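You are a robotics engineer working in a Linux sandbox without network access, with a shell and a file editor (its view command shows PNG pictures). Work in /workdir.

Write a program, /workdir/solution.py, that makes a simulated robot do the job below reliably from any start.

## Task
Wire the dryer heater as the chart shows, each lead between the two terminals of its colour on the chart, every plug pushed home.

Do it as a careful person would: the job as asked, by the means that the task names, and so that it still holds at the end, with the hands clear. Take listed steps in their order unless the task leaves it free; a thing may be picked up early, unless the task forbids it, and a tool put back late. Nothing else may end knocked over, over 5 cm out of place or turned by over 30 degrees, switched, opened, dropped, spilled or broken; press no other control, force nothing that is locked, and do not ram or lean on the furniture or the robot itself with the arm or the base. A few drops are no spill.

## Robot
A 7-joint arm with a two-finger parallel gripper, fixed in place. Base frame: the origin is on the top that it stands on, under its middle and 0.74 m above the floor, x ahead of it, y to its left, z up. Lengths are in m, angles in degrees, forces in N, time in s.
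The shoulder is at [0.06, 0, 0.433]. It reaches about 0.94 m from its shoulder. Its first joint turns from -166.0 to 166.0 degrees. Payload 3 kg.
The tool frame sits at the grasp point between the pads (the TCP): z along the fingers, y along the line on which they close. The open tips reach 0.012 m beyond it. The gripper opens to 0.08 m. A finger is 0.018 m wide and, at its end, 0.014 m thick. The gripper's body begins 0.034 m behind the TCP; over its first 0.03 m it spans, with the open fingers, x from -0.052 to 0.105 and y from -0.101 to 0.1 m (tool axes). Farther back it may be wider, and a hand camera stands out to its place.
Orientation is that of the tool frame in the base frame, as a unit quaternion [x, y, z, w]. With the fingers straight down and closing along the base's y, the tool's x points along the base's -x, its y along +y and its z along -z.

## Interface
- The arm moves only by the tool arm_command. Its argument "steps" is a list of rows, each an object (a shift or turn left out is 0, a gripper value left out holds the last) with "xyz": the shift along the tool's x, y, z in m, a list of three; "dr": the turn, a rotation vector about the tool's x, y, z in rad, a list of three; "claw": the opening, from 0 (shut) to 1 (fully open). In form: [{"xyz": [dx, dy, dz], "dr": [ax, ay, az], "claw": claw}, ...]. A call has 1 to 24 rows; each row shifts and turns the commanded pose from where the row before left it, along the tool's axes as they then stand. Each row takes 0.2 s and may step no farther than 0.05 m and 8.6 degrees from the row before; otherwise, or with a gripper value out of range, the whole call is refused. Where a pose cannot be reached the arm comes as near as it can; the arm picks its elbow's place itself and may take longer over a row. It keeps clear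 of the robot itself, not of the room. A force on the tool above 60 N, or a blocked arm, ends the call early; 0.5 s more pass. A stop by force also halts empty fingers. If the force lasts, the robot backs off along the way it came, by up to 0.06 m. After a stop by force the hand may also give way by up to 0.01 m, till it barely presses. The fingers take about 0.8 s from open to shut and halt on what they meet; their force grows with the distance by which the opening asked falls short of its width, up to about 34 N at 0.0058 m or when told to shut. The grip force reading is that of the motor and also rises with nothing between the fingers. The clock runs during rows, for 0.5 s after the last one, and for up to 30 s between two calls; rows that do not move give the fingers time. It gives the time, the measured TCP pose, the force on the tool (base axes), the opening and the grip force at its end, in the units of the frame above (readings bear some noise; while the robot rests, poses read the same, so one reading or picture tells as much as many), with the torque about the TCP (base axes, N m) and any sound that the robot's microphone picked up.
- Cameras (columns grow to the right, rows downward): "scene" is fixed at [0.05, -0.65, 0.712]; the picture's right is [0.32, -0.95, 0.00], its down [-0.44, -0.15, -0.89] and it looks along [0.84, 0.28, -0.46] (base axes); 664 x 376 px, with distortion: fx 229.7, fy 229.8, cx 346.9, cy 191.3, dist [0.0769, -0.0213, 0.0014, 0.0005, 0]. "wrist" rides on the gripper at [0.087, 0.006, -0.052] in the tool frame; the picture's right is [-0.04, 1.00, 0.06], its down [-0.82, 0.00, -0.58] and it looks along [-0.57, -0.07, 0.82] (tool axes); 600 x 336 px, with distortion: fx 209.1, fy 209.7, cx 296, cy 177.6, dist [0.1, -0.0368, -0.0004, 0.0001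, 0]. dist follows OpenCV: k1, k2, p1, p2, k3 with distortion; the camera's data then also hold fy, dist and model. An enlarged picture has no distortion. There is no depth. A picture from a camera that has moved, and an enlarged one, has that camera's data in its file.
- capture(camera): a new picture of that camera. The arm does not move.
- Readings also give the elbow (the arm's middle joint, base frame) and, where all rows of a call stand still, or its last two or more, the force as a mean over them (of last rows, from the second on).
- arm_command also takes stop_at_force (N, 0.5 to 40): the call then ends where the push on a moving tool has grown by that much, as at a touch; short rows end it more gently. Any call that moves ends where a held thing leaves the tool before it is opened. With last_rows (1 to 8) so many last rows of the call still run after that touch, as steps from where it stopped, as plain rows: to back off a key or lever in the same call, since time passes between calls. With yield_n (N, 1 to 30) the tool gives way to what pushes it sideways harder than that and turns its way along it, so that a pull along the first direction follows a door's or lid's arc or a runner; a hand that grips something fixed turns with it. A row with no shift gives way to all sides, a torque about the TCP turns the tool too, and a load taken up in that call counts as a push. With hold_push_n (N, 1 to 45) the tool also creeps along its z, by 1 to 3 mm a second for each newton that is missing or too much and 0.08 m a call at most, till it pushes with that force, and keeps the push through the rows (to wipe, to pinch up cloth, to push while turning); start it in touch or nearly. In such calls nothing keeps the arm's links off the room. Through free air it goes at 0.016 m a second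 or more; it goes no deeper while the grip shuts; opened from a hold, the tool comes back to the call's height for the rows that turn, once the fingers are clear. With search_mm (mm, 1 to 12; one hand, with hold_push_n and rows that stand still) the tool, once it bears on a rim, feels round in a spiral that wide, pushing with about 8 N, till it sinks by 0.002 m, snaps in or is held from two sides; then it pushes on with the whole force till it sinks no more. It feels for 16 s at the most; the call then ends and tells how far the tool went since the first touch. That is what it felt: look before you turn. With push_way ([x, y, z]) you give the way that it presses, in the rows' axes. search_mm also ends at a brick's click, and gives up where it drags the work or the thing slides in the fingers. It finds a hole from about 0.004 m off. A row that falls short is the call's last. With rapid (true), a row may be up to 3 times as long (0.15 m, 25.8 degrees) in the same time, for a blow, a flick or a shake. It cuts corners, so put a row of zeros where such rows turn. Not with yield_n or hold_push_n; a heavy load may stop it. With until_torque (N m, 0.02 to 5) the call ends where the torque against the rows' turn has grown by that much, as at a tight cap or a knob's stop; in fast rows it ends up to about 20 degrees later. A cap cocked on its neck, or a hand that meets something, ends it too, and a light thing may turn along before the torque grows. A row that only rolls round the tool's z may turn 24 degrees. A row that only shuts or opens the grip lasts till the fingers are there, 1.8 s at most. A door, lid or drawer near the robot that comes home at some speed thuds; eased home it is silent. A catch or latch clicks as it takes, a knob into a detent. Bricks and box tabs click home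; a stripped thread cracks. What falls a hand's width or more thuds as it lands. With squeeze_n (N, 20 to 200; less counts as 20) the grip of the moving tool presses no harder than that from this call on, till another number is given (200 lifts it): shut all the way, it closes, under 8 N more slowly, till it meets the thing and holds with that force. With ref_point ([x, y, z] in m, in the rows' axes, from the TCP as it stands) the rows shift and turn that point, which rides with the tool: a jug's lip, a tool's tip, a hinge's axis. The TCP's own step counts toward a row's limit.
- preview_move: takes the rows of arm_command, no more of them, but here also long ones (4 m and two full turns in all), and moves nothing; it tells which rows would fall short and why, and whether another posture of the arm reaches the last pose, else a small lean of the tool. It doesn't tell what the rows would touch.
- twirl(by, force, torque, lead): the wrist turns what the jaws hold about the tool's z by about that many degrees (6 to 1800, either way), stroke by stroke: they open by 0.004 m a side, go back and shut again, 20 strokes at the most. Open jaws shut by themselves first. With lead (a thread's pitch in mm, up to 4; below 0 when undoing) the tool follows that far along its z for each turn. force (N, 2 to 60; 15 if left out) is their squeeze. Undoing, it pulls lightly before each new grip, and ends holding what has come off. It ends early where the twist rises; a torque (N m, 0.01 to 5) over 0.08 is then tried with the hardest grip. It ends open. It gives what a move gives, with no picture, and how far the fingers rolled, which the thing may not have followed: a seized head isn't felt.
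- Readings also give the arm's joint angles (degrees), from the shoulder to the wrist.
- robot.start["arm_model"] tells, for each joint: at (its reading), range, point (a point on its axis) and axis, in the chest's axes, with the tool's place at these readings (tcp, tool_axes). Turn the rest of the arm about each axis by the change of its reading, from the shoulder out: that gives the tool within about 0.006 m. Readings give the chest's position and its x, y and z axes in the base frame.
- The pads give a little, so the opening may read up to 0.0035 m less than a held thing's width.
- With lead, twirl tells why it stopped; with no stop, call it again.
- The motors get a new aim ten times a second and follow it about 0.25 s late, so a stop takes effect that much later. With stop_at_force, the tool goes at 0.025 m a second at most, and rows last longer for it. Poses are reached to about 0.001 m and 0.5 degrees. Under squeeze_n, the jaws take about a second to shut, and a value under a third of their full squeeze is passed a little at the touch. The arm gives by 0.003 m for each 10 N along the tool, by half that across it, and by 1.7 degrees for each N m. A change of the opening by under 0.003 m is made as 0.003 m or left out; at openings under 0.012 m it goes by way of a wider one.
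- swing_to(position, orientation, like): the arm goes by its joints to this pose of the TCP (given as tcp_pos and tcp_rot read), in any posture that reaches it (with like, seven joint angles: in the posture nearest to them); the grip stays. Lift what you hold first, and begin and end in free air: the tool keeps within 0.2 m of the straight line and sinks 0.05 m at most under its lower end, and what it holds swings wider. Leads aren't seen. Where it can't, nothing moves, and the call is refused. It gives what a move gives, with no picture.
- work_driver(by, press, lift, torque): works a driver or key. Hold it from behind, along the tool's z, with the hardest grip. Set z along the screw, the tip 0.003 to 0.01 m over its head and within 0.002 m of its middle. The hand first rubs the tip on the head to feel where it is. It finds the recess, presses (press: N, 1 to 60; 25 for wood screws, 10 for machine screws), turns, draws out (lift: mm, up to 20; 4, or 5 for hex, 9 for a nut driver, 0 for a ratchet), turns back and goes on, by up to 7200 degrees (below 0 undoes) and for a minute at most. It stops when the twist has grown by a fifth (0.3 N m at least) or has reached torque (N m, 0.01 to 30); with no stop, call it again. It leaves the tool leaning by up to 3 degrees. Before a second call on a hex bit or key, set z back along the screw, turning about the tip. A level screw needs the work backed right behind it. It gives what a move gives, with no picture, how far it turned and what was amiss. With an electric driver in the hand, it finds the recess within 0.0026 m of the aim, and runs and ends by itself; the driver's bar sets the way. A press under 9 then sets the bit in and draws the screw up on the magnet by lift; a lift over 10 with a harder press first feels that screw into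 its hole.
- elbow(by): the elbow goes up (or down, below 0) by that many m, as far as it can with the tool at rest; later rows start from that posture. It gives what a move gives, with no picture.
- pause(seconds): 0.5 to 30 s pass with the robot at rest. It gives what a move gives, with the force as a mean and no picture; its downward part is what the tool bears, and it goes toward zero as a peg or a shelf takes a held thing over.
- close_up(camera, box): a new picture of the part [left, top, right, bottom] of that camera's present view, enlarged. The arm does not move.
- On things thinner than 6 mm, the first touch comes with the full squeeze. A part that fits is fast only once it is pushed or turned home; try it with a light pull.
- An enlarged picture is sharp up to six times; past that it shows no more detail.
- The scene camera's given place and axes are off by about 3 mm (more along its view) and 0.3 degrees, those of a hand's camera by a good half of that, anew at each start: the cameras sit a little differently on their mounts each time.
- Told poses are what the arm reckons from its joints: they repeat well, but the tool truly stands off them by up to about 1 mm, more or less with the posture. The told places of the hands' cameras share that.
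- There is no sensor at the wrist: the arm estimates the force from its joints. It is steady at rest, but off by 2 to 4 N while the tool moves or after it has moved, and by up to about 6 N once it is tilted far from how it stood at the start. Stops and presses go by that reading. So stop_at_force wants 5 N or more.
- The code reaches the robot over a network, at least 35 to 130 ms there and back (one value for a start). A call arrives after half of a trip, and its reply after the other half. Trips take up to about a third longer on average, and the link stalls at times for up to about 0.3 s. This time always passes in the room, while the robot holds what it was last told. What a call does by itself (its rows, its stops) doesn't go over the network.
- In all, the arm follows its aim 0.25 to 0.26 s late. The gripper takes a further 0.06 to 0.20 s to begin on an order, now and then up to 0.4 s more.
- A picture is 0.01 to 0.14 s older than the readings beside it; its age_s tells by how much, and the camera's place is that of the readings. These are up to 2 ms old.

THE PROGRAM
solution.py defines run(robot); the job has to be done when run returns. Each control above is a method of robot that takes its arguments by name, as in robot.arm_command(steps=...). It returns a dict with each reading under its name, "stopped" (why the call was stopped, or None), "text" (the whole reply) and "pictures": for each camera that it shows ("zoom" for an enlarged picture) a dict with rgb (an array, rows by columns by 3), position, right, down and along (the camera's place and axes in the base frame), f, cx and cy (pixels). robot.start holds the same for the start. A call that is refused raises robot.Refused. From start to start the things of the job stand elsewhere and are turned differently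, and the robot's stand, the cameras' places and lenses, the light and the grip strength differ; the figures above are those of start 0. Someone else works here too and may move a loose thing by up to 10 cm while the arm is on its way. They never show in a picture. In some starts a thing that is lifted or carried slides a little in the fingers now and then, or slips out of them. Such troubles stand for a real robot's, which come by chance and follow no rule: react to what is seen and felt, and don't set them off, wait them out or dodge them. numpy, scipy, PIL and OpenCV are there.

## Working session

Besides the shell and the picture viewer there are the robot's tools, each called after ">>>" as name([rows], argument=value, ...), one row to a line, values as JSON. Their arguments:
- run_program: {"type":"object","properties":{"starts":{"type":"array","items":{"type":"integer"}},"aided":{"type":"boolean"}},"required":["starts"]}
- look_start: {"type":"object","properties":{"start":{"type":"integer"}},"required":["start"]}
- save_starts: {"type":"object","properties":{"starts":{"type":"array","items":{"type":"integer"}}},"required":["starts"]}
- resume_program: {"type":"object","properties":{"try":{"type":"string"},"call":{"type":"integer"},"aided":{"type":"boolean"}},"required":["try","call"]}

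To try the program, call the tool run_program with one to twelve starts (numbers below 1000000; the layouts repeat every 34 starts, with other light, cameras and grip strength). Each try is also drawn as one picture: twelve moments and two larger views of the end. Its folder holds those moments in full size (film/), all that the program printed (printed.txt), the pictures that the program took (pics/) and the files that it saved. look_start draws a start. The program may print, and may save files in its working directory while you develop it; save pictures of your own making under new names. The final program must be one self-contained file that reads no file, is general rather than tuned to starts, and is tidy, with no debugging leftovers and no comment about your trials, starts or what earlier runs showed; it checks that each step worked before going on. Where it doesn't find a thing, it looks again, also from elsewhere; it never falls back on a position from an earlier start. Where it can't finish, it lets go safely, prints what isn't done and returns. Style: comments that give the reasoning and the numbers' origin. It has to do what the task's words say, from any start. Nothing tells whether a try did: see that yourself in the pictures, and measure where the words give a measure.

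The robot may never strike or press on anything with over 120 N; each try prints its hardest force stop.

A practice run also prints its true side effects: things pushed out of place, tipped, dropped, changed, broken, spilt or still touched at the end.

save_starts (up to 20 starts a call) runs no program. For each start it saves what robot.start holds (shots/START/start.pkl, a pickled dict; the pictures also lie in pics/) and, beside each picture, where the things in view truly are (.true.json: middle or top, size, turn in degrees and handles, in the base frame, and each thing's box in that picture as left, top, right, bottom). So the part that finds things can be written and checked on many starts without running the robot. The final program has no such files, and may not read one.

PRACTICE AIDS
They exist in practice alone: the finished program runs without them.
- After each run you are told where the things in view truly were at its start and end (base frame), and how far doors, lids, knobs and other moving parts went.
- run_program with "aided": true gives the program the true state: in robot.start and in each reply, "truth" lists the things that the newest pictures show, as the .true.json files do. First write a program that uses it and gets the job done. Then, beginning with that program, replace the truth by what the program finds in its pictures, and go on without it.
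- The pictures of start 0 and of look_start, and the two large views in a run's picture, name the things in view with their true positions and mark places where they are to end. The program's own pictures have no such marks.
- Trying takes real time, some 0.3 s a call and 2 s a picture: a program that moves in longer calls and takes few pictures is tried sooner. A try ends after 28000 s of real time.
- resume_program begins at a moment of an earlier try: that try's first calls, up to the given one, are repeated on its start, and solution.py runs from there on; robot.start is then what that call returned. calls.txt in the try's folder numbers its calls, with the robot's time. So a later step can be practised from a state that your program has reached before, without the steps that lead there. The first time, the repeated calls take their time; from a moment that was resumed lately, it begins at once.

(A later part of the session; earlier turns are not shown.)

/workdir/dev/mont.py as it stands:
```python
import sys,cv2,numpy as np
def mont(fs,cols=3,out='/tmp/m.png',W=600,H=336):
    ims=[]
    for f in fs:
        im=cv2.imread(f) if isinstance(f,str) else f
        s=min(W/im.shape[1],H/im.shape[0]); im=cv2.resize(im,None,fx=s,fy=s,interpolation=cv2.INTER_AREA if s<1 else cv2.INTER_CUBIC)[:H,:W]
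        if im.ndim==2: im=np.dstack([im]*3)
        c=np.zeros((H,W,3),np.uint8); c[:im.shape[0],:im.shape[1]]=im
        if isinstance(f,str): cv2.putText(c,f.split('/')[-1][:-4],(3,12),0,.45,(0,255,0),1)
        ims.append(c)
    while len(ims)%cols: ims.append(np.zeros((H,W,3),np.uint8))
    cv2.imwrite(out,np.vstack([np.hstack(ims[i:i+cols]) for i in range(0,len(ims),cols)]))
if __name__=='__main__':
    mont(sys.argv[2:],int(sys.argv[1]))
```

```bash
cd /workdir; cat dev/p7_wire.py dev/rec.py dev/ld.py; cat dev/tx
```

```text
# ---------------------------------------------------------------- wiring

TUG = 12        # a pull that no loose lead gives, and twice the force reading's drift
ROUNDS = 30     # eight plugs, with four spare moves for each


class Wiring:
    def __init__(self, arm, heater):
        self.arm, self.heater = arm, heater
        self.planner = Planner(arm, heater)

    # ------------------------------------------------------------ taking a lead

    def look_at(self, point):
        self.arm.settle()
        keep('close', point)
        return self.arm.close_up(point + corners([(-0.045, 0.045), (-0.045, 0.045), (0,)]))

    def refind_cord(self, hold, maps):
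        """The hold moved to where all views agree on its cord, which may be off the bench."""
        ray = maps[0].camera - hold.point
        aside, rises = np.arange(-12, 13) * MM, np.arange(-4, 45, 2) * MM
        flat = lattice(hold.point, heading(hold.way), np.arange(-6, 7) * MM, heading(hold.way + 90), aside)
        points = np.array([flat + ray * rise / ray[2] for rise in rises])
        share = np.min([np.where(bench.seen, smooth(bench.shares[..., hold.plug.colour], 1.5), 0.5)
                        [bench.cells(bench.behind(points))].mean(-1) for bench in maps], axis=0)
        best = np.unravel_index(np.argmax(share - 10 * abs(aside) - 3 * rises[:, None]), share.shape)
        dbg('CORD', round(aside[best[1]] / MM), round(rises[best[0]] / MM), round(float(share[best]), 2))
        if share[best] < 0.25:
            return []
        return [Hold(hold.plug, points[best].mean(0), hold.way, hold.distance, hold.skew, hold.lean)]

    def refind_plug(self, hold, views):
        """The holds of this kind on the plug as two close views show it."""
        plug = fit_plug(hold.plug, views)
        dbg('FIT', (self.heater.local(plug.middle) / MM).round(1), 'yaw %.0f pitch %.1f score %.2f' % (wrap(yaw_of(plug.axis) - self.heater.yaw), np.degrees(plug.axis[2]), plug.score))
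        if plug.score < 0.45 or not -2 * MM < plug.middle[2] - self.heater.level < 0.06:
            return []
        hold.plug.middle, hold.plug.axis = plug.middle, plug.axis
        return [other for other in plug_holds(hold.plug) if other.direct == hold.direct]

    def aim(self, hold):
        """Goes over the hold and corrects it from close by; None if the lead isn't there."""
        arm, heater, planner = self.arm, self.heater, self.planner
        down = hold.place(heater.level)
        above = heater.over(down)
        # A second view, from the side on which the arm is more at ease, gives heights.
        beside = min((above + side * hold.axes[:, 1] for side in (-0.08, 0.08)),
                     key=lambda at: abs(reach_of(at) - 0.5) + (heater.room(at, hold.axes) < 0.01))
        views, maps = [], [planner.bench]
        for place in (beside, above):
            if not arm.travel(place, hold.axes, [(above, hold.axes), (down, hold.axes)]):
                return None
            views.append(self.look_at(hold.point).hide(heater.fixtures()))
            maps.append(Bench(heater, planner.bench.front))
            maps[-1].add(views[-1])
        holds = self.refind_cord(hold, maps) if hold.distance else self.refind_plug(hold, views)
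        for better in planner.rate(holds, maps)[:6]:
            dbg('BETTER', better.skew, better.lean, round(better.clutter, 2))
            if better.clutter > hold.clutter + 1 + hold.tries:
                break
            down = better.place(heater.level - 2 * MM)
            if not arm.shortfall([(heater.over(down), better.axes), (down, better.axes)]):
                return better
        return None

    def take(self, hold):
        """Lowers the fingers till they touch, and shuts them; whether they hold something."""
        arm, heater = self.arm, self.heater
        arm.grip(hold.opening)
        # What lies on other cords is gripped at its own height.
        raised = hold.point[2] - heater.level > PLUG_RADIUS + 5 * MM
        level = hold.point[2] - PLUG_RADIUS - 3 * MM if raised else heater.level - 4 * MM
        if not (arm.move(heater.over(hold.place(0)), hold.axes)
                and arm.move(hold.place(level + 0.032), hold.axes, step=0.02)):
            return False
        # The force reading may drift by the first of these, so an early stop is tried again.
        for force in (6, 9):
            arm.move(hold.place(level), hold.axes, step=3 * MM, stop_at_force=force)
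            height = arm.place[2] - hold.place(hold.point[2])[2]
            dbg('TOUCH', ((arm.place - hold.place(heater.level)) / MM).round(1), round(height / MM, 1))
            if height < -1.5 * MM:
                break
        # Fingertips that rest on a cord still reach just below a plug's axis.
        if height > MM * bool(hold.distance):
            return False
        arm.shift(UP * 0.7 * MM)
        arm.grip(0)
        dbg('GRIP', arm.opening)
        return arm.opening > MM

    def holds_plug(self):
        # The pads give by 1.4 mm; a cord pinched beside the barrel adds over 2 mm.
        return abs(self.arm.opening + 1.4 * MM - 2 * PLUG_RADIUS * self.heater.scale) < 1.3 * MM

    def withdraw(self):
        """Rises with open fingers, feeling for a wired cord that has caught on one of them."""
        arm, heater = self.arm, self.heater
        start = heater.over(arm.place, CARRY)
        arm.move(start, stop_at_force=TUG)
        arm.grip(FULL_OPENING)
        # A caught cord is taut before the hand is 0.23 m up. It slips off sideways, to one side.
        for aside in (0, 0.1, -0.1, 0.18, -0.18):
            if aside:
                arm.move(start, stop_at_force=TUG)
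                if heater.room(start + aside * arm.axes[:, 1], arm.axes) > 4 * MM:
                    arm.shift(aside * arm.axes[:, 1], stop_at_force=TUG)
            arm.move(heater.over(arm.place, 0.23), stop_at_force=TUG)
            if not arm.stopped:
                return
            dbg('SNAG', aside)
        raise Stuck("a cord is caught on a finger")

    def let_go(self):
        """Sets down what is held, if there is room, and withdraws."""
        arm, heater = self.arm, self.heater
        down = heater.over(arm.place, FINGER_TIP + 5 * MM)
        if MM < arm.opening < 0.018 and heater.room(down, arm.axes) > 4 * MM:
            arm.move(down, step=5 * MM, stop_at_force=8)
            # A cord springs up and aside, and must not come to rest against a finger.
            arm.grip(FULL_OPENING)
        else:
            arm.grip(0.025)
        self.withdraw()

    def carry(self, place, axes, then):
        """Carries what is held to over `place`. If the lead is held back, it returns: False."""
        arm, heater = self.arm, self.heater
        start, start_axes = arm.place, arm.axes
        # From beside the heater the way leads out before its corner first.
        out = start - heater.inward * max(heater.local(start)[1] + 0.035, 0)
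        if (arm.move(heater.over(start, CARRY), stop_at_force=TUG)
                and arm.move(heater.over(out, CARRY), stop_at_force=TUG)
                and arm.travel(heater.over(place, CARRY), axes, [(then, axes)], stop_at_force=TUG)):
            return True
        dbg('HELD BACK', arm.stopped)
        if arm.stopped:
            arm.travel(heater.over(out, arm.place[2] - heater.level), start_axes, stop_at_force=TUG)
        return False

    def lay_down(self, hold):
        """Brings what is held to where its plug is easy to take."""
        goal = self.planner.destination(hold)
        if goal is not None and self.arm.opening > MM:
            dbg('LAY', (self.heater.local(goal.point) / MM).round()[:2], round(wrap(goal.yaw - self.heater.yaw)))
            down = goal.place(self.heater.level + 3 * MM)
            self.carry(down, goal.axes, down)
        self.let_go()

    # ------------------------------------------------------------ plugging in

    def push(self, mouth, axes, limit, most):
        """Pushes on until the plug snaps in, the TCP is `limit` past `mouth`, or with `most` N."""
        arm, inward = self.arm, self.heater.inward
        for _ in range(30):
            depth, force = (arm.place - mouth) @ inward, -arm.force @ inward
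            dbg('  push %.1f %.1f' % (depth / MM, force), ((arm.place - mouth) @ self.heater.axes.T / MM).round(1)[::2], arm.heard)
            if "snap" in arm.heard or depth > limit or force > most:
                break
            # The arm gives by a third of a millimetre for each newton.
            arm.command([{"xyz": (axes.T @ inward * MM).tolist()}] * (3 if force < most - 12 else 1))
        dbg('PUSH %.1f %.0fN' % (depth / MM, force), arm.heard)
        # Eased off, the hand doesn't spring forward when the fingers open.
        arm.command([{"xyz": (axes.T @ inward * (arm.force @ inward) * 0.15 * MM).tolist()}] * 2)
        return "snap" in arm.heard

    def plug_in(self, hold, index, detour):
        """Pushes the held plug into its socket; False, still holding it, if it finds no hole."""
        arm, heater, inward = self.arm, self.heater, self.heater.inward
        pitch = np.degrees(np.arcsin(hold.plug.axis[2]))
        ahead = GRIP_BEHIND + (BARREL / 2 + PIN) * heater.scale
        tip = hold.point - tool_axes(hold.yaw, pitch)[:, 0] * ahead
        # The pin's tip in tool axes; the pads have centred it between them.
        tip = arm.axes.T @ (tip - arm.place) * [1, 0, 1]
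        axes = tool_axes(heater.yaw, np.clip(hold.lean - pitch, -10, 20))
        mouth = heater.socket(index) - axes @ tip
        before = mouth - inward * 6 * MM

        def entered():
            # The socket begins to resist 5 mm in; a pin that stops well before is on its face.
            return "snap" in arm.heard or (arm.place - mouth) @ inward > 3 * MM

        stops = [heater.at(x, -0.055, 0) for x in detour] + [before - inward * 0.01]
        dbg('VIA %.0f' % (detour[0] / MM) if detour else '')
        if not (all(self.carry(stop, axes, mouth) for stop in stops) and self.holds_plug()
                and arm.move(before, axes, step=0.01)):
            return False
        arm.heard.discard("snap")
        arm.settle()
        arm.move(mouth + inward * PIN, axes, step=2 * MM, stop_at_force=9)
        dbg('ENTER', index + 1, ((arm.place - mouth) @ heater.axes.T / MM).round(1))
        for reach in (5, 9):
            if not entered() and self.holds_plug():
                arm.command([{}] * 5, hold_push_n=15, search_mm=reach, push_way=(axes.T @ inward).tolist())
                dbg('SEARCH', ((arm.place - mouth) @ heater.axes.T / MM).round(1), str(arm.stopped)[17:30])
        if not (entered() and self.holds_plug()):
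            arm.move(before, axes, step=0.01)
            return False
        # The tightest sockets take 42 N, and the reading may be 4 N off.
        if not self.push(mouth, axes, PIN + 5 * MM, MOST):
            self.press_home(index)
        return True

    def press_home(self, index):
        """Pushes on the barrel's rear shoulder, where the pads cannot slide as on its sides."""
        arm, heater = self.arm, self.heater
        axes = tool_axes(heater.yaw)
        # The TCP when the plug is home, with the pads' lower half behind the barrel.
        home = heater.socket(index) + UP * 4 * MM - heater.inward * (BARREL * heater.scale + PAD_HALF)
        arm.grip(20 * MM)
        if arm.move(home - heater.inward * (PIN + 2 * MM), axes, step=0.01, stop_at_force=TUG):
            arm.grip(6 * MM)
            arm.heard.discard("snap")
            self.push(home, axes, 2.5 * MM, 52)
            dbg('PRESS', arm.opening)

    def leave_socket(self):
        # The fingers open no wider than the gap between two seated plugs allows.
        self.arm.grip(20 * MM)
        self.withdraw()

    def gap(self, index):
        """How far the plug stands out from its socket; None if the socket is seen to be empty."""
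        arm, heater = self.arm, self.heater
        socket = heater.socket(index)
        home = Plug(heater.chart[index], socket - heater.inward * BARREL * heater.scale / 2, heater.inward)
        for aside in (0, 0.03, -0.03):
            arm.travel(heater.over(socket) - 0.04 * heater.inward + aside * heater.right, tool_axes(heater.yaw))
            view = self.look_at(home.middle)
            plug = sight_plug(view, home, 12 * MM, (0,))
            dbg('GAP', index + 1, ((plug.middle - home.middle) @ heater.axes.T / MM).round(1), round(plug.score, 2))
            if plug.score > 0.45:
                return (home.middle - plug.middle) @ heater.inward
            if find_ring(view, heater, socket, 2 * MM) is not None:
                return None
        return 0

    def check(self, sockets):
        """Looks at these plugs, and presses again on any that stands out; those that still do."""
        arm, heater, proud = self.arm, self.heater, set()
        for index in sorted(sockets):
            gap = self.gap(index)
            # A barrel's place along its axis is seen to 3 mm.
            if gap is not None and gap > 3.5 * MM:
                self.press_home(index)
                self.leave_socket()
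                gap = self.gap(index)
            if gap is None:
                heater.seated.discard(index)
            elif gap > 3.5 * MM:
                proud.add(index)
        return proud

    # ------------------------------------------------------------ the whole job

    def work_on(self, planned):
        """Plugs in what is held there, or else lays it down better."""
        dbg('HOLD', COLOURS[planned.plug.colour], (self.heater.local(planned.point)[:2] / MM).round(), 'dist', round(planned.distance / MM), 'skew', planned.skew, 'lean', planned.lean, 'cost %.2f clutter %.2f' % (planned.cost, planned.clutter), 'GUESS' * int(planned.plug.score == 0))
        _, index, detour = self.planner.socket_for(planned.plug)
        hold = self.aim(planned)
        if hold is None:
            dbg('FAILED')
            return
        if not self.take(hold):
            dbg('FAILED')
            self.let_go()
        elif hold.direct and self.holds_plug() and self.plug_in(hold, index, detour):
            self.heater.seated.add(index)
            self.leave_socket()
            if "snap" not in self.arm.heard:
                self.check([index])
        else:
            self.lay_down(hold)

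    def wire(self):
        """Wires all leads; the sockets that are not done."""
        arm, heater, planner = self.arm, self.heater, self.planner
        for _ in range(ROUNDS):
            planner.survey()
            hold = planner.choose()
            if hold is not None:
                self.work_on(hold)
                planner.tried.append(hold)
            # A plug that is pulled out pops.
            if hold is None or "pop" in arm.heard or len(heater.seated) == 8:
                dbg('CHECK', arm.heard)
                arm.heard.clear()
                if not self.check(heater.seated) and len(heater.seated) == 8:
                    return
        raise Stuck("no more moves")


MOST = 46


def run(robot):
    arm = Arm(robot)
    arm.shift(UP * max(0, 0.3 - arm.place[2]))
    arm.calibrate()
    heater = next(filter(None, (measure_heater(arm, rough) for rough in find_heater(arm, robot))), None)
    arm.shift(UP * 0.1)
    heater.chart = look_at_chart(arm, heater)
    wiring = Wiring(arm, heater)
    wiring.wire()
    wiring.planner.survey()
    print('seated', len(heater.seated), 'rounds', len(wiring.planner.tried))


# ---- development recorder
import pickle as _pickle, traceback as _tb, time as _time
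np.set_printoptions(precision=4, suppress=True, linewidth=200)
_LOG = []; _TXT = []
def dbg(*a): _TXT.append(' '.join(str(x) for x in a))
def keep(name, v): _LOG.append({'call': 'keep', 'name': name, 'value': v})
class _Rec:
    def __init__(s, r): s.r = r; s.start = r.start; s.Refused = r.Refused; s.n = 0; _LOG.append({'call': 'start', 'n': 0, 'reply': dict(r.start)})
    def __getattr__(s, name):
        def f(**k):
            s.n += 1
            o = getattr(s.r, name)(**k)
            _LOG.append({'call': name, 'n': s.n, 'args': k, 'reply': dict(o)})
            if 'tcp_pos' in o and name != 'pause':
                dbg(f'   #{s.n}', name[:5], len(k.get('steps', [])), o['time'], o['tcp_pos'], o['force'], o['grip_width'], [int(j) for j in o['joint angles']], o.get('heard', ''), (o['stopped'] or '')[:90])
            elif name != 'pause': dbg(f'   #{s.n}', name, o['text'][:150] if name == 'preview_move' else '')
            return o
        return f
_run = run
def run(robot):
    t = _time.time()
    try: _run(_Rec(robot))
    except Exception: print(_tb.format_exc()[-900:])
    print('real', round(_time.time() - t), 'cpu', round(_time.process_time()))
    for e in _LOG:
        if 'reply' in e:
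            e['reply']['pictures'] = {c: dict(p, rgb=cv2.imencode('.png', p['rgb'])[1]) for c, p in e['reply'].get('pictures', {}).items()}
    _pickle.dump(_LOG, open('log.pkl', 'wb')); open('dbg.txt', 'w').write('\n'.join(_TXT) + '\n')
import sys,pickle,glob,time,os;sys.path.insert(0,'/workdir/dev')
from mont import mont
exec(compile(''.join(open(f).read() for f in sorted(glob.glob('/workdir/dev/p[0-9]*.py'))),'/workdir/dev/all.py','exec'))
open('/workdir/dev/all.py','w').write(''.join(open(f).read() for f in sorted(glob.glob('/workdir/dev/p[0-9]*.py'))))
np.set_printoptions(precision=2,suppress=True,linewidth=200)
class _R: pass
def load(run):
    """returns log, list of dict(view, tag, n, place, axes, opening, truth)"""
    L=pickle.load(open(f'/workdir/runs/{run}/log.pkl','rb'))
    for e in L:
        if 'reply' in e:
            for p in e['reply']['pictures'].values(): p['rgb']=cv2.imdecode(p['rgb'],1)
    r=_R();r.start=L[0]['reply'];arm=Arm(r);V=[];tag=(None,None);K={}
    for e in L[1:]:
        if e['call']=='keep':
            tag=(e['name'],e['value']);K[e['name']]=e['value']
            if e['name']=='camera_error': arm.camera_error=e['value']
            continue
        o=e['reply']
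        if 'tcp_pos' in o: arm.note(o)
        for p in o['pictures'].values():
            V.append(dict(view=arm.as_view(p),pic=p,tag=tag[0],val=tag[1],n=e['n'],place=arm.place,axes=arm.axes,opening=arm.opening,truth=o.get('truth'),K=dict(K),joints=arm.joints,where=e.get('where')))
    return L,V
def bgr(v): return np.clip(v.rgb if hasattr(v,'rgb') else v,0,255).astype(np.uint8)[...,::-1].copy()
PAL=np.array([[0,0,0],[0,0,255],[0,200,230],[255,80,0]],float)
def showb(b,plugs=(),crop=True):
    im=np.full(b.seen.shape+(3,),120.);im[b.seen]=255
    for c in range(4): im+=b.shares[...,c:c+1]*(PAL[c]-im)
    im=im.astype(np.uint8)
    pt=lambda p:tuple(int(v) for v in b.cells(p))[::-1]
    for p in plugs:
        cv2.arrowedLine(im,pt(p.middle),pt(p.middle+p.axis*.03),(0,200,0),1,tipLength=.3)
        for q,_ in b.cord(p): cv2.circle(im,pt(q),1,(255,0,255),-1)
    im=im[::-1].copy()
    for p in plugs:
        x,y=pt(p.middle+p.axis*.04);cv2.putText(im,'%d'%(getattr(p,'score',0)*100),(x-8,im.shape[0]-y),0,.4,(0,120,0),1)
    return im
def dbg(*a): pass
def keep(*a): pass
#!/usr/bin/env python3
# compact log; plain rounds are one word each.  -v: everything
import sys,re
full='-v' in sys.argv
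for r in [a for a in sys.argv[1:] if a[0]!='-']:
    r=r.split('/')[-1];rounds=[''];n=0
    for l in open(f'/workdir/runs/{r}/dbg.txt'):
        m=re.match(r' +#(\d+)',l)
        if m: n=int(m[1])
        if m and ('thud' in l or ' pop' in l or 'limit' in l or 'left' in l or 'blocked' in l): rounds[-1]+=f' !{n}'+l[l.rindex(']')+1:].rstrip()[:60]
        if l.startswith('SURVEY'): sn=n;rounds[-1]+=' S'
        if not re.match('[A-Z]',l) or l.startswith('SURVEY'): continue
        l=re.sub(r'\.(?=[ \]])','',re.sub(' +',' ',l.strip())).replace('[ ','[').replace(' ]',']').replace("{'snap'}",'snap')
        l=l.replace('dist 0 ','').replace('skew 0 ','').replace('lean 0 ','').replace('clutter 0.00','').replace('BETTER 0 0 0.0','').replace('score ','').replace('pitch ','p').replace('yaw ','y').replace('BETTER','B').replace('clutter ','cl').replace('cost ','c').replace('dist ','d').replace('skew ','s').replace('lean ','l')
        l=re.sub(r'TOUCH \[\S+ \S+ (\S+)\]',r'T\1',l);l=re.sub(r'FIT \[\S+ \S+ (\S+)\]',r'z\1',l);l=re.sub(r'GAP (\d) \[\S+ (\S+) \S+\]',r'g\1:\2',l)
        l=re.sub(r'GRIP (\S+)',lambda m:'G%.1f'%(1000*float(m[1])),l)
        if l.startswith('HOLD'): rounds.append(f'@{sn} '+l[5:])
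        elif l.startswith('CHECK'): rounds.append(l)
        else: rounds[-1]+=' '+l[:60]
    out='== '+r
    for t in rounds:
        m=re.fullmatch(r'@\d+ (\w{3})\w* [^TF]* T\S+ \S+ G\S+(?: VIA \S+)? ENTER (\d) \[[^\]]*\] PUSH \S+ (\d+)N snap( S)?',t)
        if not full and t.startswith('CHECK'): t=re.sub(r' g\d:-?[012](\.\d)? 0\.[6-9]\d?\b',' .',t)
        out+=f" {m[1]}{m[2]}/{m[3]}"+"v"*("VIA" in t) if m and not full else '\n  '+t+' |' if t.strip()!='S' else ''
    print(re.sub(' +',' ',out))
```

```bash
cd /workdir; ls runs/020_start14; grep -n "SURVEY" runs/020_start14/dbg.txt | head -30; cat dev/show.py; cat dev/t_plan.py
```

```text
calls.txt
dbg.txt
film
film.png
log.pkl
pics
printed.txt
solution.py
65:SURVEY bla[-142.  -40.]15/1.00 bla[-88. -26.]15/0.95 red[ 58. -28.]21/1.00 red[  8. -50.]27/1.00 yel[-192. -174.]3/0.98 yel[-138. -168.]3/0.97 blu[206. -66.]-21/1.00 blu[152. -58.]-21/1.00 front -0.288
113:SURVEY bla[-142.  -38.]15/0.99 bla[-88. -24.]15/0.95 red[40. -6.]-21/1.00 yel[-192. -172.]3/0.98 yel[-136. -168.]3/0.95 blu[ 132. -118.]-57/1.00 blu[ 74. -74.]-57/1.00 red[46.  6.]-27/0.00 front -0.288
153:SURVEY bla[-144.  -34.]15/0.77 yel[-138. -168.]3/0.99 yel[-192. -174.]3/0.97 blu[ -10. -138.]-123/0.98 blu[ 16. -90.]-117/0.97 front -0.288
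159:SURVEY bla[-144.  -38.]15/0.79 red[-70.  -6.]-15/0.91 yel[-138. -170.]3/1.00 yel[-194. -174.]3/0.96 blu[ 16. -90.]-123/1.00 blu[  -6. -140.]-123/0.98 front -0.288
181:SURVEY bla[-142.  -40.]9/0.81 yel[-138. -170.]3/0.99 yel[-192. -174.]3/0.97 blu[ -10. -138.]-123/0.98 blu[ 12. -88.]-117/0.96 front -0.288
187:SURVEY bla[-88. -24.]15/0.78 bla[-142.  -38.]9/0.74 yel[-192. -176.]9/0.91 yel[-138. -168.]9/0.90 blu[  -8. -138.]-123/1.00 blu[ 18. -92.]-117/0.98 front -0.288
245:SURVEY bla[-142.  -40.]15/0.97 bla[-88. -28.]15/0.91 red[  46. -218.]87/0.83 yel[-138. -168.]3/0.99 yel[-192. -176.]3/0.96 blu[165. -30.]-93/0.00 front -0.288
251:SURVEY bla[-142.  -40.]15/1.00 bla[-88. -24.]15/0.80 red[  46. -218.]87/0.83 yel[-192. -172.]3/0.99 yel[-138. -168.]9/0.96 front -0.288
298:SURVEY bla[-144.  -36.]15/0.97 bla[-88. -28.]15/0.95 yel[-138. -168.]3/1.00 yel[-192. -176.]3/0.97 blu[154.  -9.]-42/0.00 front -0.288
303:SURVEY bla[-144.  -38.]15/0.99 bla[-88. -28.]9/0.71 yel[-138. -172.]3/1.00 yel[-194. -174.]3/0.96 blu[158. -12.]-75/0.84 blu[169.  -7.]-51/0.00 front -0.288
341:SURVEY bla[ -58. -168.]9/0.94 bla[ -84. -162.]-3/0.87 yel[-138. -168.]3/1.00 yel[-192. -174.]3/0.96 blu[154. -10.]-48/0.00 front -0.288
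348:SURVEY bla[ -56. -164.]9/0.99 bla[ -82. -160.]-3/0.97 yel[-136. -168.]9/0.92 yel[-190. -174.]9/0.83 blu[168.  -8.]-69/0.55 blu[137. -17.]-66/0.00 front -0.288
398:SURVEY bla[ -58. -166.]9/0.98 bla[ -84. -162.]-3/0.80 yel[-138. -168.]3/1.00 yel[-192. -176.]3/0.97 blu[ 8. -2.]93/0.99 blu[-82.  -3.]93/0.00 front -0.288
445:SURVEY bla[ -58. -168.]9/0.94 bla[ -84. -160.]-9/0.56 blu[4. 0.]99/0.98 yel[-194. -150.]75/1.00 blu[-112.  -22.]78/0.00 yel[-204. -147.]78/0.00 front -0.288
491:SURVEY bla[ -58. -168.]9/0.97 bla[ -84. -160.]-3/0.84 blu[0. 0.]99/0.96 front -0.288
527:SURVEY bla[ -84. -150.]15/1.00 bla[  -6. -142.]3/0.95 blu[2. 2.]99/0.97 front -0.288
579:SURVEY bla[ -86. -134.]63/0.93 blu[72. -6.]-123/0.72 front -0.288
623:SURVEY blu[72. -6.]-123/0.72 blu[-115.  -65.]93/0.00 front -0.288
658:SURVEY blu[72. -6.]-123/0.76 front -0.288
694:SURVEY blu[72. -6.]-123/0.76 front -0.288
730:SURVEY blu[72. -6.]-123/0.76 front -0.288
767:SURVEY blu[74. -6.]-123/0.73 blu[-115.  -73.]96/0.00 front -0.288
803:SURVEY blu[72. -6.]-123/0.71 front -0.288
839:SURVEY blu[72. -6.]-123/0.72 blu[-115.  -65.]93/0.00 front -0.288
875:SURVEY blu[74. -6.]-123/0.72 blu[-114.  -33.]81/0.00 front -0.288
911:SURVEY blu[72. -6.]-123/0.74 blu[-115.  -65.]93/0.00 front -0.288
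947:SURVEY blu[72. -6.]-123/0.76 front -0.288
983:SURVEY blu[72. -6.]-123/0.72 blu[-115.  -65.]93/0.00 front -0.288
1019:SURVEY blu[72. -6.]-123/0.71 blu[-115.  -65.]93/0.00 front -0.288
1057:SURVEY blu[74. -6.]-123/0.76 front -0.288
# python3 dev/show.py RUN [cols] : survey pictures of a run, turned so that the heater is on top
exec(open('/workdir/dev/ld.py').read())
L,V=load(sys.argv[1]);ims=[]
for v in V:
    if v['tag']=='survey' and v['val'][0]==0:
        im=bgr(v['view'])[::-1,::-1].copy();cv2.putText(im,str(v['n']),(4,322),0,.8,(0,255,0),2);ims.append(im)
sel=eval(sys.argv[2]) if len(sys.argv)>2 else range(len(ims))
mont([ims[k] for k in sel if k<len(ims)],4,W=400,H=222)
# replays the surveys of a run through the planner:  t_plan.py RUN [indices]
exec(open('/workdir/dev/ld.py').read())
def planner_at(L,V,n):
    h=Heater(*V[-1]['K']['h']);h.chart=[0,1,1,2,0,3,2,3]
    r=_R();r.start=L[0]['reply'];arm=Arm(r)
    k=[i for i,v in enumerate(V) if v['n']==n][0];vs=[V[k]]
    while k+len(vs)<len(V) and V[k+len(vs)]['tag']=='survey' and V[k+len(vs)]['val'][0]!=0: vs.append(V[k+len(vs)])
    h.seated=set(vs[0]['val'][1]);it=iter(vs+vs[-1:]*6);arm.joints=vs[0]['joints']
    arm.travel=lambda *a,**k:True;arm.settle=lambda:0;arm.close_up=lambda p:next(it)['view'];arm.shortfall=lambda p:''
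    P=Planner(arm,h);P.survey();return P
def drawp(P,hold=None,goal=None):
    b=P.bench;im=np.full(b.seen.shape+(3,),120,np.uint8);im[b.seen]=255
    for c in range(4): im[b.leads[...,c]]=PAL[c]
    pt=lambda p:tuple(int(v) for v in b.cells(p))[::-1]
    for p in P.plugs:
        cv2.arrowedLine(im,pt(p.middle),pt(p.middle+p.axis*.03),(0,200,0) if p.score else (255,0,255),1,tipLength=.3)
        cv2.line(im,pt(p.middle),pt(p.middle+np.cross(p.axis,UP)*p.bend()*.015),(0,200,0) if p.score else (255,0,255),1)
    for o,c in ((hold,(255,0,255)),(goal,(0,160,0))):
        if o: cv2.circle(im,pt(o.point),8,c,2);cv2.line(im,pt(o.point),pt(o.point+heading(o.yaw)*.025),c,2)
    return im[::-1][60:440,280:1000].copy()
if __name__=='__main__':
    ims=[]
    for run,sel in zip(sys.argv[1::2],sys.argv[2::2]):
        L,V=load(run);S=[v['n'] for v in V if v['tag']=='survey' and v['val'][0]==0]
        for n in eval(sel):
            n=S[n] if n<40 else n
            t=time.time();P=planner_at(L,V,n);t1=time.time();hold=P.choose();goal=hold and not hold.direct and P.destination(hold)
            if hold: print(run,n,COLOURS[hold.plug.colour],'d',round(hold.distance,3),'skew',hold.skew,'cost %.2f cl %.2f'%(hold.cost,hold.clutter),'socket %.2f %d'%tuple(np.add(P.socket_for(hold.plug)[:2],(0,1))),np.array(P.socket_for(hold.plug)[2]),'t %.1f %.1f'%(t1-t,time.time()-t1))
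            ims.append(drawp(P,hold,goal))
    mont(ims,3,W=540,H=285)
```

```bash
cd /workdir; dev/tx runs/020_start{35,40,19,24,28,21,51}
```

```text
== 020_start35 bla5/15v
 @88 black [-48 -106] d67 c-1.66 CORD 0 -4 0.73 T-1 -2.6 G3.0 LAY [-62 -157] 39 S |
 @117 black [-112 -111] c-2.94 z7.1 y57 p-2.4 0.86 T-1 -8.2 G10.6 ENTER 1 [0.2 0.9 0.4] SEARCH [0.4 13.5 1.5] it sank and PUSH 13.5 4N snap S | yel4/12v yel7/15
 @233 blue [262 -25] d57 c3.46 CORD -1 -4 0.8 T-1.2 -2.8 G3.0 LAY [239 -142] -9 S |
 @260 blue [234 -134] d57 c3.81 CORD 0 -4 0.8 T-1.1 -2.7 G3.0 LAY [189 -220] -3 S | blu6/13 blu8/10
 @357 red [-45 -164] d127 c4.25 CORD 0 -4 0.77 T-1 -2.6 G3.3 LAY [-83 -231] 75 S |
 @384 red [2 -150] d77 c2.04 cl0.03 CORD 0 -4 0.75 T-0.8 -2.4 G3.0 LAY [220 -235] 15 S | red3/10 red2/12
 CHECK snap . . . . . . . . S |
== 020_start40 bla5/23 bla1/18
 @129 red [-3 -108] s-20 c1.18 cl0.60 z5.1 y-17 p-0.8 0.54 T-1.3 -6.4 G9.9 !146 the force on the tool passed its limit at 70 N (the readin HELD BACK the force on the tool passed its limit at 70 N (th LAY [-150 -150] 0 !150 the force on the tool passed its limit at 87 N (the readin HELD BACK the force on the tool passed its limit at 87 N (th S | red2/24 red3/24 blu6/23 blu8/25 yel4/23
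 @344 yellow [-216 -87] s10 c-2.64 z5.8 y62 p-0.6 0.79 B 10 -10 0.0 T-0.9 -6.7 G9.9 ENTER 7 [0.3 -4.6 2.3] SEARCH [-6.3 1 10.2] SEARCH [-4.8 14.6 17.7] it sank and PUSH 15.0 47N set() g7:9.1 0.15 S |
 @392 yellow [-11 -131] d127 c-1.33 cl0.03 CORD 1 32 0.79 3 T30.7 -6.9 G1.6 LAY [17 -170] -97 S S |
 @426 yellow [-4 -157] s-10 c-2.43 z14.5 y113 p-20.5 0.22 FAILED S S |
 @445 yellow [99 -139] d37 c-1.31 cl0.19 CORD 0 0 0.76 5 T2 -3.6 G1.6 LAY [133 -199] -107 HELD BACK stopped in row 2: the force on the tool changed by S S |
 @479 yellow [32 -139] d107 s160 c-1.15 CORD 0 -4 0.81 B 160 0 0.0 T2.7 1.1 T2.5 0.9 G0.0 FAILED S S |
 @510 yellow [-15 -164] d135 s200 c2.92 cl2.17 GUESS CORD 1 -4 0.74 B 200 0 0.77 T-0.9 -2.5 G2.9 LAY [50 -134] -53 S |
 @537 yellow [184 -95] s-20 l-10 c-2.59 z5.3 y-72 p-0.6 0.78 B -20 -10 0.0 T-1.7 -7.0 G9.9 ENTER 7 [0.6 -2.8 2.9] SEARCH [1.8 1.1 13.5] SEARCH [3.6 14.4 18.3] it sank and PUSH 14.7 47N set() g7:11.3 0.15 S S |
 CHECK set() . . . . . . . S S |
 @628 yellow [130 -86] d57 l12 c0.78 cl2.20 CORD 0 36 0.78 B 0 12 0.2 T33.6 -8.0 G2.9 LAY [100 -168] -91 HELD BACK stopped in row 2: the force on the tool changed by S |
 @657 yellow [127 -85] d57 s20 c0.58 cl1.70 CORD 0 32 0.82 B 20 0 0.2 T29 -8.6 G2.9 LAY [107 -154] -104 HELD BACK None S |
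 @680 yellow [83 -129] d127 l12 c-0.96 cl0.08 CORD 0 28 0.82 B 0 12 0.01 T25 -8.6 G1.4 LAY [-116 -138] 91 SNAG 0 S | yel7/31
 CHECK snap . . . . . . . . S |
== 020_start19 red2/9 red3/6
 @112 blue [205 -52] d47 c1.24 CORD 0 -2 0.78 T-1.1 -4.7 G2.6 LAY [148 -208] -3 S | blu6/11 blu8/5 yel4/6
 @245 yellow [-216 -81] s-10 c-2.56 z5 y59 p-0.3 0.87 B -30 10 0.0 T-1 -6.0 G10.1 HELD BACK None LAY [-178 -160] 87 S |
 @297 yellow [-143 -162] d37 c-1.73 CORD 0 0 0.64 T-1 -6.6 G3.1 LAY [-145 -197] 105 S | yel7/9
 @360 black [-48 -184] d67 c3.30 cl0.01 CORD 0 -2 0.77 T-1.2 -4.8 G3.1 LAY [8 -224] -3 S |
 @386 black [-59 -195] d57 c1.84 CORD 0 -4 0.77 T-1.1 -2.7 G2.9 LAY [-198 -208] -9 S | bla1/11v
 @454 black [-120 -185] d77 c-1.53 CORD 0 -4 0.84 T-1.1 -2.7 G2.6 LAY [-59 -186] -98 S | bla5/10
 CHECK snap . . . . . . . . S |
== 020_start24 bla1/16 bla5/14 red3/18
 @171 red [102 -91] s20 l-10 c-2.33 z3.6 y-56 p0.7 0.84 B 20 -10 0.0 T-1.4 -5.0 G10.1 ENTER 2 [0.2 -2.1 1.4] SEARCH [8.5 1.6 9.3] SEARCH [7.3 15.1 15.4] it sank and PUSH 19.7 33N set() g2:11.9 0.06 S |
 @217 red [-3 -133] d137 c-1.31 CORD 0 22 0.81 T19.1 -8.5 G3.1 LAY [-53 -141] 70 S | yel4/18
 @279 yellow [-142 -109] d67 c-1.54 cl0.13 CORD 1 -4 0.78 T-1.1 -2.7 G2.8 LAY [-113 -177] 76 S |
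 @305 yellow [-102 -175] d77 c-1.54 CORD 0 -2 0.66 T-1.3 -4.9 G2.8 LAY [-65 -193] 103 S |
 @331 yellow [-40 -191] d97 s180 c-1.42 CORD 0 -2 0.66 B 180 0 0.0 T-1.5 -5.1 G2.5 LAY [-120 -170] -98 S |
 @363 yellow [-116 -170] d97 c-1.45 CORD 0 -2 0.72 T-1.2 -4.8 G2.8 LAY [-90 -159] 120 S | yel7/21
 @429 red [-48 -138] d137 c2.06 cl4.13 CORD 0 12 0.78 B 0 0 1.04 T9 -8.6 G2.5 LAY [-95 -122] 94 S |
 @455 red [-104 -123] d87 c-1.52 cl0.06 CORD 0 0 0.8 3 T4.1 -1.5 G0.0 FAILED S |
 @476 red [-83 -156] d127 c-1.34 CORD -2 0 0.87 T-1.3 -6.9 G2.8 LAY [-72 -143] 119 S S |
 @509 red [-95 -144] d135 s180 c0.34 GUESS CORD -1 24 0.58 B 180 0 0.0 T20.2 -9.4 G3.1 LAY [8 -151] 102 S |
 @536 red [-22 -146] d137 s160 c-0.87 CORD 0 -4 0.63 B 160 0 0.0 T-1.4 -3.0 G3.1 LAY [-81 -120] -7 S |
 @573 red [-91 -64] s-30 l10 c-1.69 cl1.08 z4.9 y35 p-6.0 0.71 B -30 10 0.01 T-1.2 -6.4 G10.1 ENTER 2 [-0 -2.1 -0.7] SEARCH [-0.2 4.7 -0.7] it sank and PUSH 14.0 25N snap S |
 @613 blue [193 -133] d77 s-20 l12 c2.85 CORD 0 -4 0.8 B -20 12 0.0 T-1.5 -3.1 G2.5 LAY [161 -244] -3 S |
 @645 blue [168 -168] c0.00 z4.2 y-6 p-1.1 0.79 T-1.5 -5.8 G10.1 ENTER 6 [-0.2 2.2 0.1] SEARCH [-0.1 9.6 -0.8] it sank and PUSH 13.9 18N snap S |
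 @681 blue [137 -165] d77 c-1.56 CORD 0 -4 0.8 T-1.2 -2.8 G3.1 LAY [135 -199] -94 S | blu8/15
 CHECK snap . . . . . . . . S |
== 020_start28 bla1/19
 @86 black [-0 -52] l10 c-2.83 z6.7 y-9 p0.8 0.87 B 0 10 0.0 T-0.7 -7.3 G10.5 ENTER 5 [-0.3 1.7 0.4] SEARCH [0.1 10.3 1.4] it sank and PUSH 14.5 19N snap S | red2/12 red3/22 yel4/19
 @237 yellow [-128 -136] d117 c-0.78 cl0.77 CORD -11 -4 0.98 B 0 0 3.05 FAILED S |
 @247 yellow [-182 -81] d37 s40 l-20 c-0.85 CORD -1 -4 0.76 B 40 -20 0.0 T-1.2 -2.8 G2.4 LAY [-126 -161] 87 S S |
 @282 blue [234 -155] d107 s-20 l12 c2.63 CORD 1 -4 0.72 B -20 12 0.0 T-0.8 -2.4 G2.7 LAY [82 -231] -57 S S |
 @321 blue [86 -198] d97 c1.70 CORD 1 -4 0.62 T2.4 0.8 T2 0.4 G0.0 FAILED S S |
 @356 yellow [12 -170] d125 s180 c0.23 GUESS CORD 0 0 0.48 B 180 0 0.0 T-0.5 -6.1 G3.0 LAY [-59 -137] -69 HELD BACK stopped in row 7: the force on the tool changed by S S |
 @401 yellow [-14 -190] d95 s180 c0.15 GUESS CORD 0 -2 0.38 B 180 0 0.0 T-0.9 -4.5 G3.0 LAY [-75 -152] -81 S S |
 @441 blue [101 -190] d77 c1.61 CORD 1 -2 0.63 T2.7 -0.9 T2.4 -1.2 G0.0 FAILED S S |
 @475 blue [64 -193] d117 c1.80 CORD 0 -4 0.69 T-1 -2.6 G3.0 LAY [71 -254] 9 S S |
 @519 blue [-28 -230] c0.08 z4.5 y82 p-1.4 0.82 T-1 -5.5 G10.5 ENTER 8 [-0.2 5.3 -0.5] PUSH 13.4 18N snap S S |
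 @564 blue [113 -270] d35 s180 c-0.22 GUESS CORD 0 8 0.5 B 180 0 0.0 T6 -7.6 G3.0 LAY [43 -178] -73 S S |
 @603 blue [-38 -221] c-2.13 z5.1 y114 p-0.3 0.74 T-1.3 -6.3 G10.5 ENTER 6 [-0.1 9.9 -0.3] PUSH 14.8 17N snap S S |
 @644 yellow [-84 -168] d85 c0.10 GUESS CORD 0 -4 0.4 T-0.8 -2.4 G3.0 LAY [-63 -189] 111 S S |
 CHECK snap g1:-1.5 0.54 . . . . . . S S |
 CHECK set() g1:-1.9 0.54 . . . . . . S S |
 @748 yellow [-53 -180] d95 s180 c0.17 GUESS CORD 0 -2 0.38 B 180 0 0.0 T-1 -4.6 G2.7 LAY [-102 -140] -108 S S |
 CHECK set() g1:-1.1 0.52 . . . . . . S S |
 @823 yellow [-115 -162] d75 c0.05 GUESS CORD 0 -4 0.35 T-1.1 -2.7 G2.7 LAY [-60 -176] 93 S S |
 @856 yellow [-4 -171] d140 s160 c0.84 cl0.47 GUESS CORD 0 14 0.4 B 160 0 0.0 T10.8 -8.8 G3.0 LAY [-51 -136] -82 S S |
 CHECK set() g1:-1.5 0.51 . . . . . . S S |
 @933 yellow [-49 -153] d140 s180 c6.31 cl7.49 GUESS CORD 0 26 0.62 B 180 0 0.31 T23.3 -8.3 G3.3 LAY [-20 -137] -87 S S |
 CHECK set() g1:-1.5 0.52 . . . . . . S S |
 CHECK set() g1:-3.1 0.5 . . . . . . S S | yel7/17
 CHECK snap g1:-1.5 0.53 . . . . . . . S |
== 020_start21 red2/22v
 @90 red [-6 -98] s10 c-2.95 z5.8 y-46 p0.4 0.72 B 10 0 0.0 T-0.6 -6.4 G10.1 ENTER 3 [-0 1.7 0.2] SEARCH [-0.4 9.6 1.3] it sank and PUSH 13.5 13N snap S |
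 @126 blue [241 -10] s30 l10 c1.36 z4.7 y-16 p1.6 0.65 B 30 10 0.0 T-0.8 -5.3 G10.1 ENTER 6 [-0 2.6 -0.1] SEARCH [0.4 7.5 -0.2] it sank and PUSH 13.3 27N snap S |
 @164 blue [244 -48] s-20 l-10 c-2.52 z5.6 y-47 p0.1 0.67 B -20 -10 0.0 T-0.7 -6.3 G10.1 LAY [193 -150] -80 HELD BACK None !186 thud S |
 @194 blue [132 -97] d77 c-1.61 CORD 1 -4 0.75 T-0.8 -2.4 G2.1 LAY [109 -183] -76 S |
 @222 blue [184 -168] c-2.92 z6.2 y-80 p-2.0 0.74 T-0.5 -6.7 G10.1 ENTER 8 [-0.3 2.8 0.2] SEARCH [-0.3 8.4 0.3] it sank and PUSH 13.9 19N snap S |
 @260 yellow [-305 -88] d127 s140 l12 c3.58 CORD 1 -4 0.76 B 140 12 0.0 T-0.6 -2.2 G1.8 LAY [-82 -232] 102 S |
 @293 yellow [-92 -194] d77 c3.65 CORD 0 -2 0.83 T-0.6 -4.2 G1.4 LAY [18 -229] 0 S | yel7/13
 @358 yellow [-27 -161] d97 c-1.43 CORD -1 0 0.66 T-0.7 -6.3 G1.4 LAY [97 -168] 108 S |
 @386 yellow [8 -201] c-1.58 cl1.60 z6 y108 p1.4 0.76 T-0.5 -6.4 G10.1 ENTER 4 [0.3 1 1.1] SEARCH [-0.2 7.6 1.4] it sank and PUSH 12.8 22N snap S |
 @425 black [-112 -176] d67 c3.50 CORD 0 -4 0.61 T-0.5 -2.1 G2.1 LAY [212 -218] 0 S | bla5/18
 @494 black [190 -141] s10 c-2.93 z6.3 y-56 p0.8 0.81 T-0.7 -6.9 G10.1 ENTER 1 [0 1.8 0.3] SEARCH [-0.8 8.4 2.1] it sank and PUSH 9.1 48N set() PUSH 0.5 21N snap PRESS 0.0059 |
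 CHECK snap . . . . . . . . S |
== 020_start51 red3/7
 @84 red [78 -92] s10 l10 c-2.68 z3.6 y-51 p-0.5 0.65 B 10 10 0.0 T-1.6 -5.2 G10.4 ENTER 2 [0.6 1.3 -1.1] SEARCH [0 14.3 -1.5] it sank and PUSH 14.3 2N snap S | blu6/16
 @150 blue [177 -97] d77 c-1.60 CORD 0 -4 0.82 T-1.5 -3.1 G2.6 LAY [117 -188] -71 S | blu8/6
 @207 yellow [-216 -101] d87 s20 l12 c2.92 CORD 0 -2 0.83 B 20 12 0.0 !222 stopped in row 11: the force on the tool passed its limit T-1.4 -5.0 G2.3 LAY [-173 -258] 3 S |
 @239 yellow [-179 -205] d37 c1.28 CORD 0 -2 0.84 T-1.6 -5.2 G2.6 LAY [24 -187] 3 S | yel4/9v yel7/8
 @339 black [-48 -124] c2.23 cl0.48 z6.6 y4 p-0.9 0.79 B 0 0 0.11 T-1.6 -8.2 G10.1 ENTER 5 [-0 10.6 0.6] PUSH 13.3 7N snap S S |
 @375 black [-55 -158] d77 c-1.58 CORD 0 -4 0.57 T-1.5 -3.1 G2.6 LAY [-63 -199] 104 S |
 @403 black [-132 -211] c-2.86 z6.3 y105 p0.2 0.76 T-1.3 -7.6 G10.4 ENTER 1 [0 1.2 0.3] SEARCH [0.2 13.7 0.9] it sank and PUSH 13.7 2N snap |
 CHECK snap g1:-1.5 0.59 . . . . . . . S |
```

```bash
cd /workdir; sed -n '/#344 /,/#392 /p' runs/020_start40/dbg.txt | cut -c1-220
```

```text
   #344 close_up 
SURVEY yel[-218.  -86.]66/0.90 yel[-190. -124.]66/0.00 front -0.288
   #345 preview_move every row is in reach
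   #346 preview_move would fall short: row 1, 2 (row 1: joint 4, 7 at its end (1 is at the shoulder); short by 0.062 m and 18.0 degrees; another posture of the arm reaches
HOLD yellow [-216.  -87.] dist 0 skew 10 lean 0 cost -2.64 clutter 0.00 
travel [ 0.26   -0.0695  0.1214] 178 [ -26.   18.   -6.  159. -145.   -4.  -65.] 3.8
no stage [ 0.0905 -0.042  -0.0108] 0.30178215263282626
   #347 swing 0 489.9 [0.2592, -0.0693, 0.1215] [1.9, -1.5, -0.1] 0.08 [-27, 18, -5, 159, -144, -3, -66]  
   #349 close_up 
travel [0.2628 0.0105 0.1214] 178 [ -11.   17.   -3.  162. -138.   -1.  -54.] 3.6
   #350 swing 0 492.3 [0.2627, 0.0103, 0.1212] [1.2, -1.7, -0.2] 0.08 [-11, 16, -2, 162, -137, 0, -54]  
   #352 close_up 
FIT [-216.9  -84.     5.8] yaw 62 pitch -0.6 score 0.79
BETTER 10 -10 0.0
   #353 preview_move every row is in reach
   #354 arm_c 2 495.9 [0.2625, 0.0106, 0.1209] [2.2, -0.9, 0.1] 0.0215 [-12, 17, -1, 162, -137, 0, -54]  
   #355 arm_c 2 496.9 [0.2625, 0.012, 0.1222] [1.3, -0.7, 0.3] 0.0215 [-33, 14, 23, 166, -155, 9, -31]  
   #356 arm_c 5 498.4 [0.2619, 0.0126, 0.037] [1.0, -0.9, 0.8] 0.0215 [-33, 37, 19, 159, -158, 25, -33]  
   #357 arm_c 11 501.4 [0.2617, 0.0128, 0.0086] [2.3, -1.1, 0.8] 0.0215 [-33, 43, 17, 156, -160, 29, -33]  stopped in row 11: the force on the tool changed by as much as was asked; the commanded po
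TOUCH [-0.4  0.2 -0.9] -6.7
   #358 arm_c 1 502.1 [0.2616, 0.0128, 0.0097] [2.7, -1.0, 0.5] 0.0215 [-33, 43, 17, 156, -160, 29, -33]  
   #359 arm_c 2 503.3 [0.2616, 0.0127, 0.0097] [2.4, -0.6, 0.4] 0.0099 [-33, 43, 17, 156, -160, 29, -33]  
GRIP 0.0099

   #360 arm_c 3 506.5 [0.2614, 0.013, 0.076] [1.6, -1.7, -1.0] 0.0099 [-34, 27, 21, 163, -157, 20, -33]  
   #361 arm_c 1 507.2 [0.2615, 0.013, 0.0768] [1.3, -2.2, -1.2] 0.0099 [-34, 26, 21, 163, -156, 19, -33]  
travel [0.5718 0.1233 0.0764] 102 [ 12.  38.   0. 125. -30.  19. -61.] 0.1
   #362 swing 0 509.3 [0.4168, 0.0692, 0.0768] [0.6, -0.7, -0.7] 0.0099 [-12, 30, 11, 145, -98, 10, -43]  
   #363 swing 0 511.6 [0.5721, 0.1234, 0.0763] [1.5, -2.7, 0.8] 0.0099 [12, 38, 0, 125, -31, 19, -60]  
   #364 arm_c 4 513.0 [0.5694, 0.1334, 0.0492] [-1.9, -1.4, 7.5] 0.0099 [12, 42, 0, 123, -31, 17, -59]  
   #366 arm_c 10 515.2 [0.5697, 0.1345, 0.0492] [0.1, -0.2, 4.2] 0.0099 [12, 42, 0, 123, -31, 17, -59]  stopped in row 3: the force on the tool changed by as much as was asked; the commanded pos
ENTER 7 [ 0.3 -4.6  2.3]
   #367 arm_c 5 529.8 [0.562, 0.1386, 0.0571] [2.3, -9.2, -3.3] 0.0099 [14, 40, 0, 124, -32, 18, -57]  
SEARCH [-6.3  1.  10.2] 
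   #368 arm_c 5 543.2 [0.5606, 0.1522, 0.0646] [2.1, -2.4, 0.4] 0.0099 [14, 39, 1, 124, -31, 19, -55]  stopped in row 5: it sank and bears again, or is held from two sides; the commanded pose i
SEARCH [-4.8 14.6 17.7]  it sank and 
  push 14.6 2.8 [-4.8 17.7] set()
   #369 arm_c 3 544.4 [0.5605, 0.1523, 0.0646] [3.1, -7.8, 1.3] 0.0099 [14, 39, 1, 124, -31, 19, -55]  
  push 14.7 8.3 [-4.9 17.7] set()
   #370 arm_c 3 545.5 [0.5605, 0.1523, 0.0646] [4.5, -13.3, 1.8] 0.0099 [14, 39, 1, 124, -31, 19, -55]  
  push 14.7 14.0 [-4.9 17.7] set()
   #371 arm_c 3 546.6 [0.5605, 0.1523, 0.0646] [5.7, -18.7, 2.3] 0.0099 [15, 39, 0, 124, -31, 19, -55]  
  push 14.7 19.5 [-4.9 17.7] set()
   #372 arm_c 3 547.8 [0.5604, 0.1523, 0.0646] [7.9, -23.4, 0.5] 0.0099 [15, 39, 0, 124, -32, 20, -54]  
  push 14.8 24.5 [-5.  17.7] set()
   #373 arm_c 3 548.9 [0.5603, 0.1524, 0.0646] [9.4, -29.0, 1.0] 0.0099 [15, 39, 0, 124, -32, 20, -54]  
  push 14.9 30.3 [-5.  17.7] set()
   #374 arm_c 3 550.1 [0.5603, 0.1524, 0.0646] [8.2, -35.5, 2.6] 0.0099 [15, 39, 0, 124, -32, 20, -54]  
  push 14.9 36.4 [-5.  17.7] set()
   #375 arm_c 1 550.8 [0.5603, 0.1524, 0.0645] [8.6, -37.5, 2.7] 0.0099 [15, 39, 0, 124, -32, 20, -54]  
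  push 14.9 38.5 [-5.  17.6] set()
   #376 arm_c 1 551.5 [0.5603, 0.1525, 0.0645] [9.2, -39.4, 2.9] 0.0099 [15, 39, 0, 123, -32, 20, -54]  
  push 15.0 40.5 [-5.  17.6] set()
   #377 arm_c 1 552.3 [0.5603, 0.1525, 0.0644] [9.6, -41.5, 3.0] 0.0099 [15, 39, 0, 123, -32, 20, -54]  
  push 15.0 42.6 [-5.  17.5] set()
   #378 arm_c 1 553.0 [0.5603, 0.1525, 0.0643] [10.0, -43.6, 3.1] 0.0099 [16, 39, 0, 123, -32, 20, -54]  
  push 15.0 44.7 [-5.  17.4] set()
   #379 arm_c 1 553.8 [0.5603, 0.1525, 0.0642] [10.5, -45.7, 3.3] 0.0099 [16, 39, 0, 123, -32, 20, -53]  
  push 15.0 46.9 [-5.  17.3] set()
PUSH 15.0 47N set()
   #380 arm_c 2 554.7 [0.5604, 0.1522, 0.0639] [7.3, -19.6, -3.0] 0.0099 [15, 39, 0, 124, -32, 19, -54]  
   #381 arm_c 2 556.3 [0.5603, 0.1521, 0.0639] [2.4, -1.0, 0.7] 0.0199 [15, 39, 0, 124, -32, 19, -54]  
   #382 arm_c 5 558.6 [0.5723, 0.1265, 0.0447] [1.3, -0.5, 0.9] 0.0199 [0, 44, 10, 123, -27, 13, -68]  
   #383 arm_c 2 559.5 [0.5723, 0.1266, 0.0449] [1.6, -0.5, 0.7] 0.0199 [0, 44, 10, 123, -27, 14, -68]  
   #384 arm_c 2 561.3 [0.5722, 0.1266, 0.0758] [3.0, -0.9, -0.4] 0.0199 [-3, 39, 13, 125, -26, 17, -70]  
   #385 arm_c 2 562.9 [0.5721, 0.1266, 0.0756] [2.9, -0.9, -0.5] 0.08 [-3, 39, 13, 125, -26, 17, -70]  
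   #386 arm_c 6 569.4 [0.5725, 0.1256, 0.2265] [2.2, -1.8, -1.0] 0.08 [-13, 17, 26, 131, -13, 32, -79]  
travel [0.5712 0.1259 0.1214] 102 [  3.  31.   9. 130. -13.  20. -79.] 0.0
   #387 swing 0 570.6 [0.5707, 0.126, 0.1213] [1.6, -0.7, 0.6] 0.08 [3, 31, 9, 129, -13, 19, -79]  
   #389 close_up 
GAP 7 [-8.4  9.1  0.3] 0.15
travel [0.4705 0.0478 0.305 ] 102 [  6. -10.   8. 151. -35.  45. -62.] 0.2
   #390 swing 0 573.6 [0.4708, 0.0478, 0.3053] [1.9, -0.2, 0.3] 0.08 [5, -9, 7, 151, -34, 44, -62]  
   #392 close_up 
```

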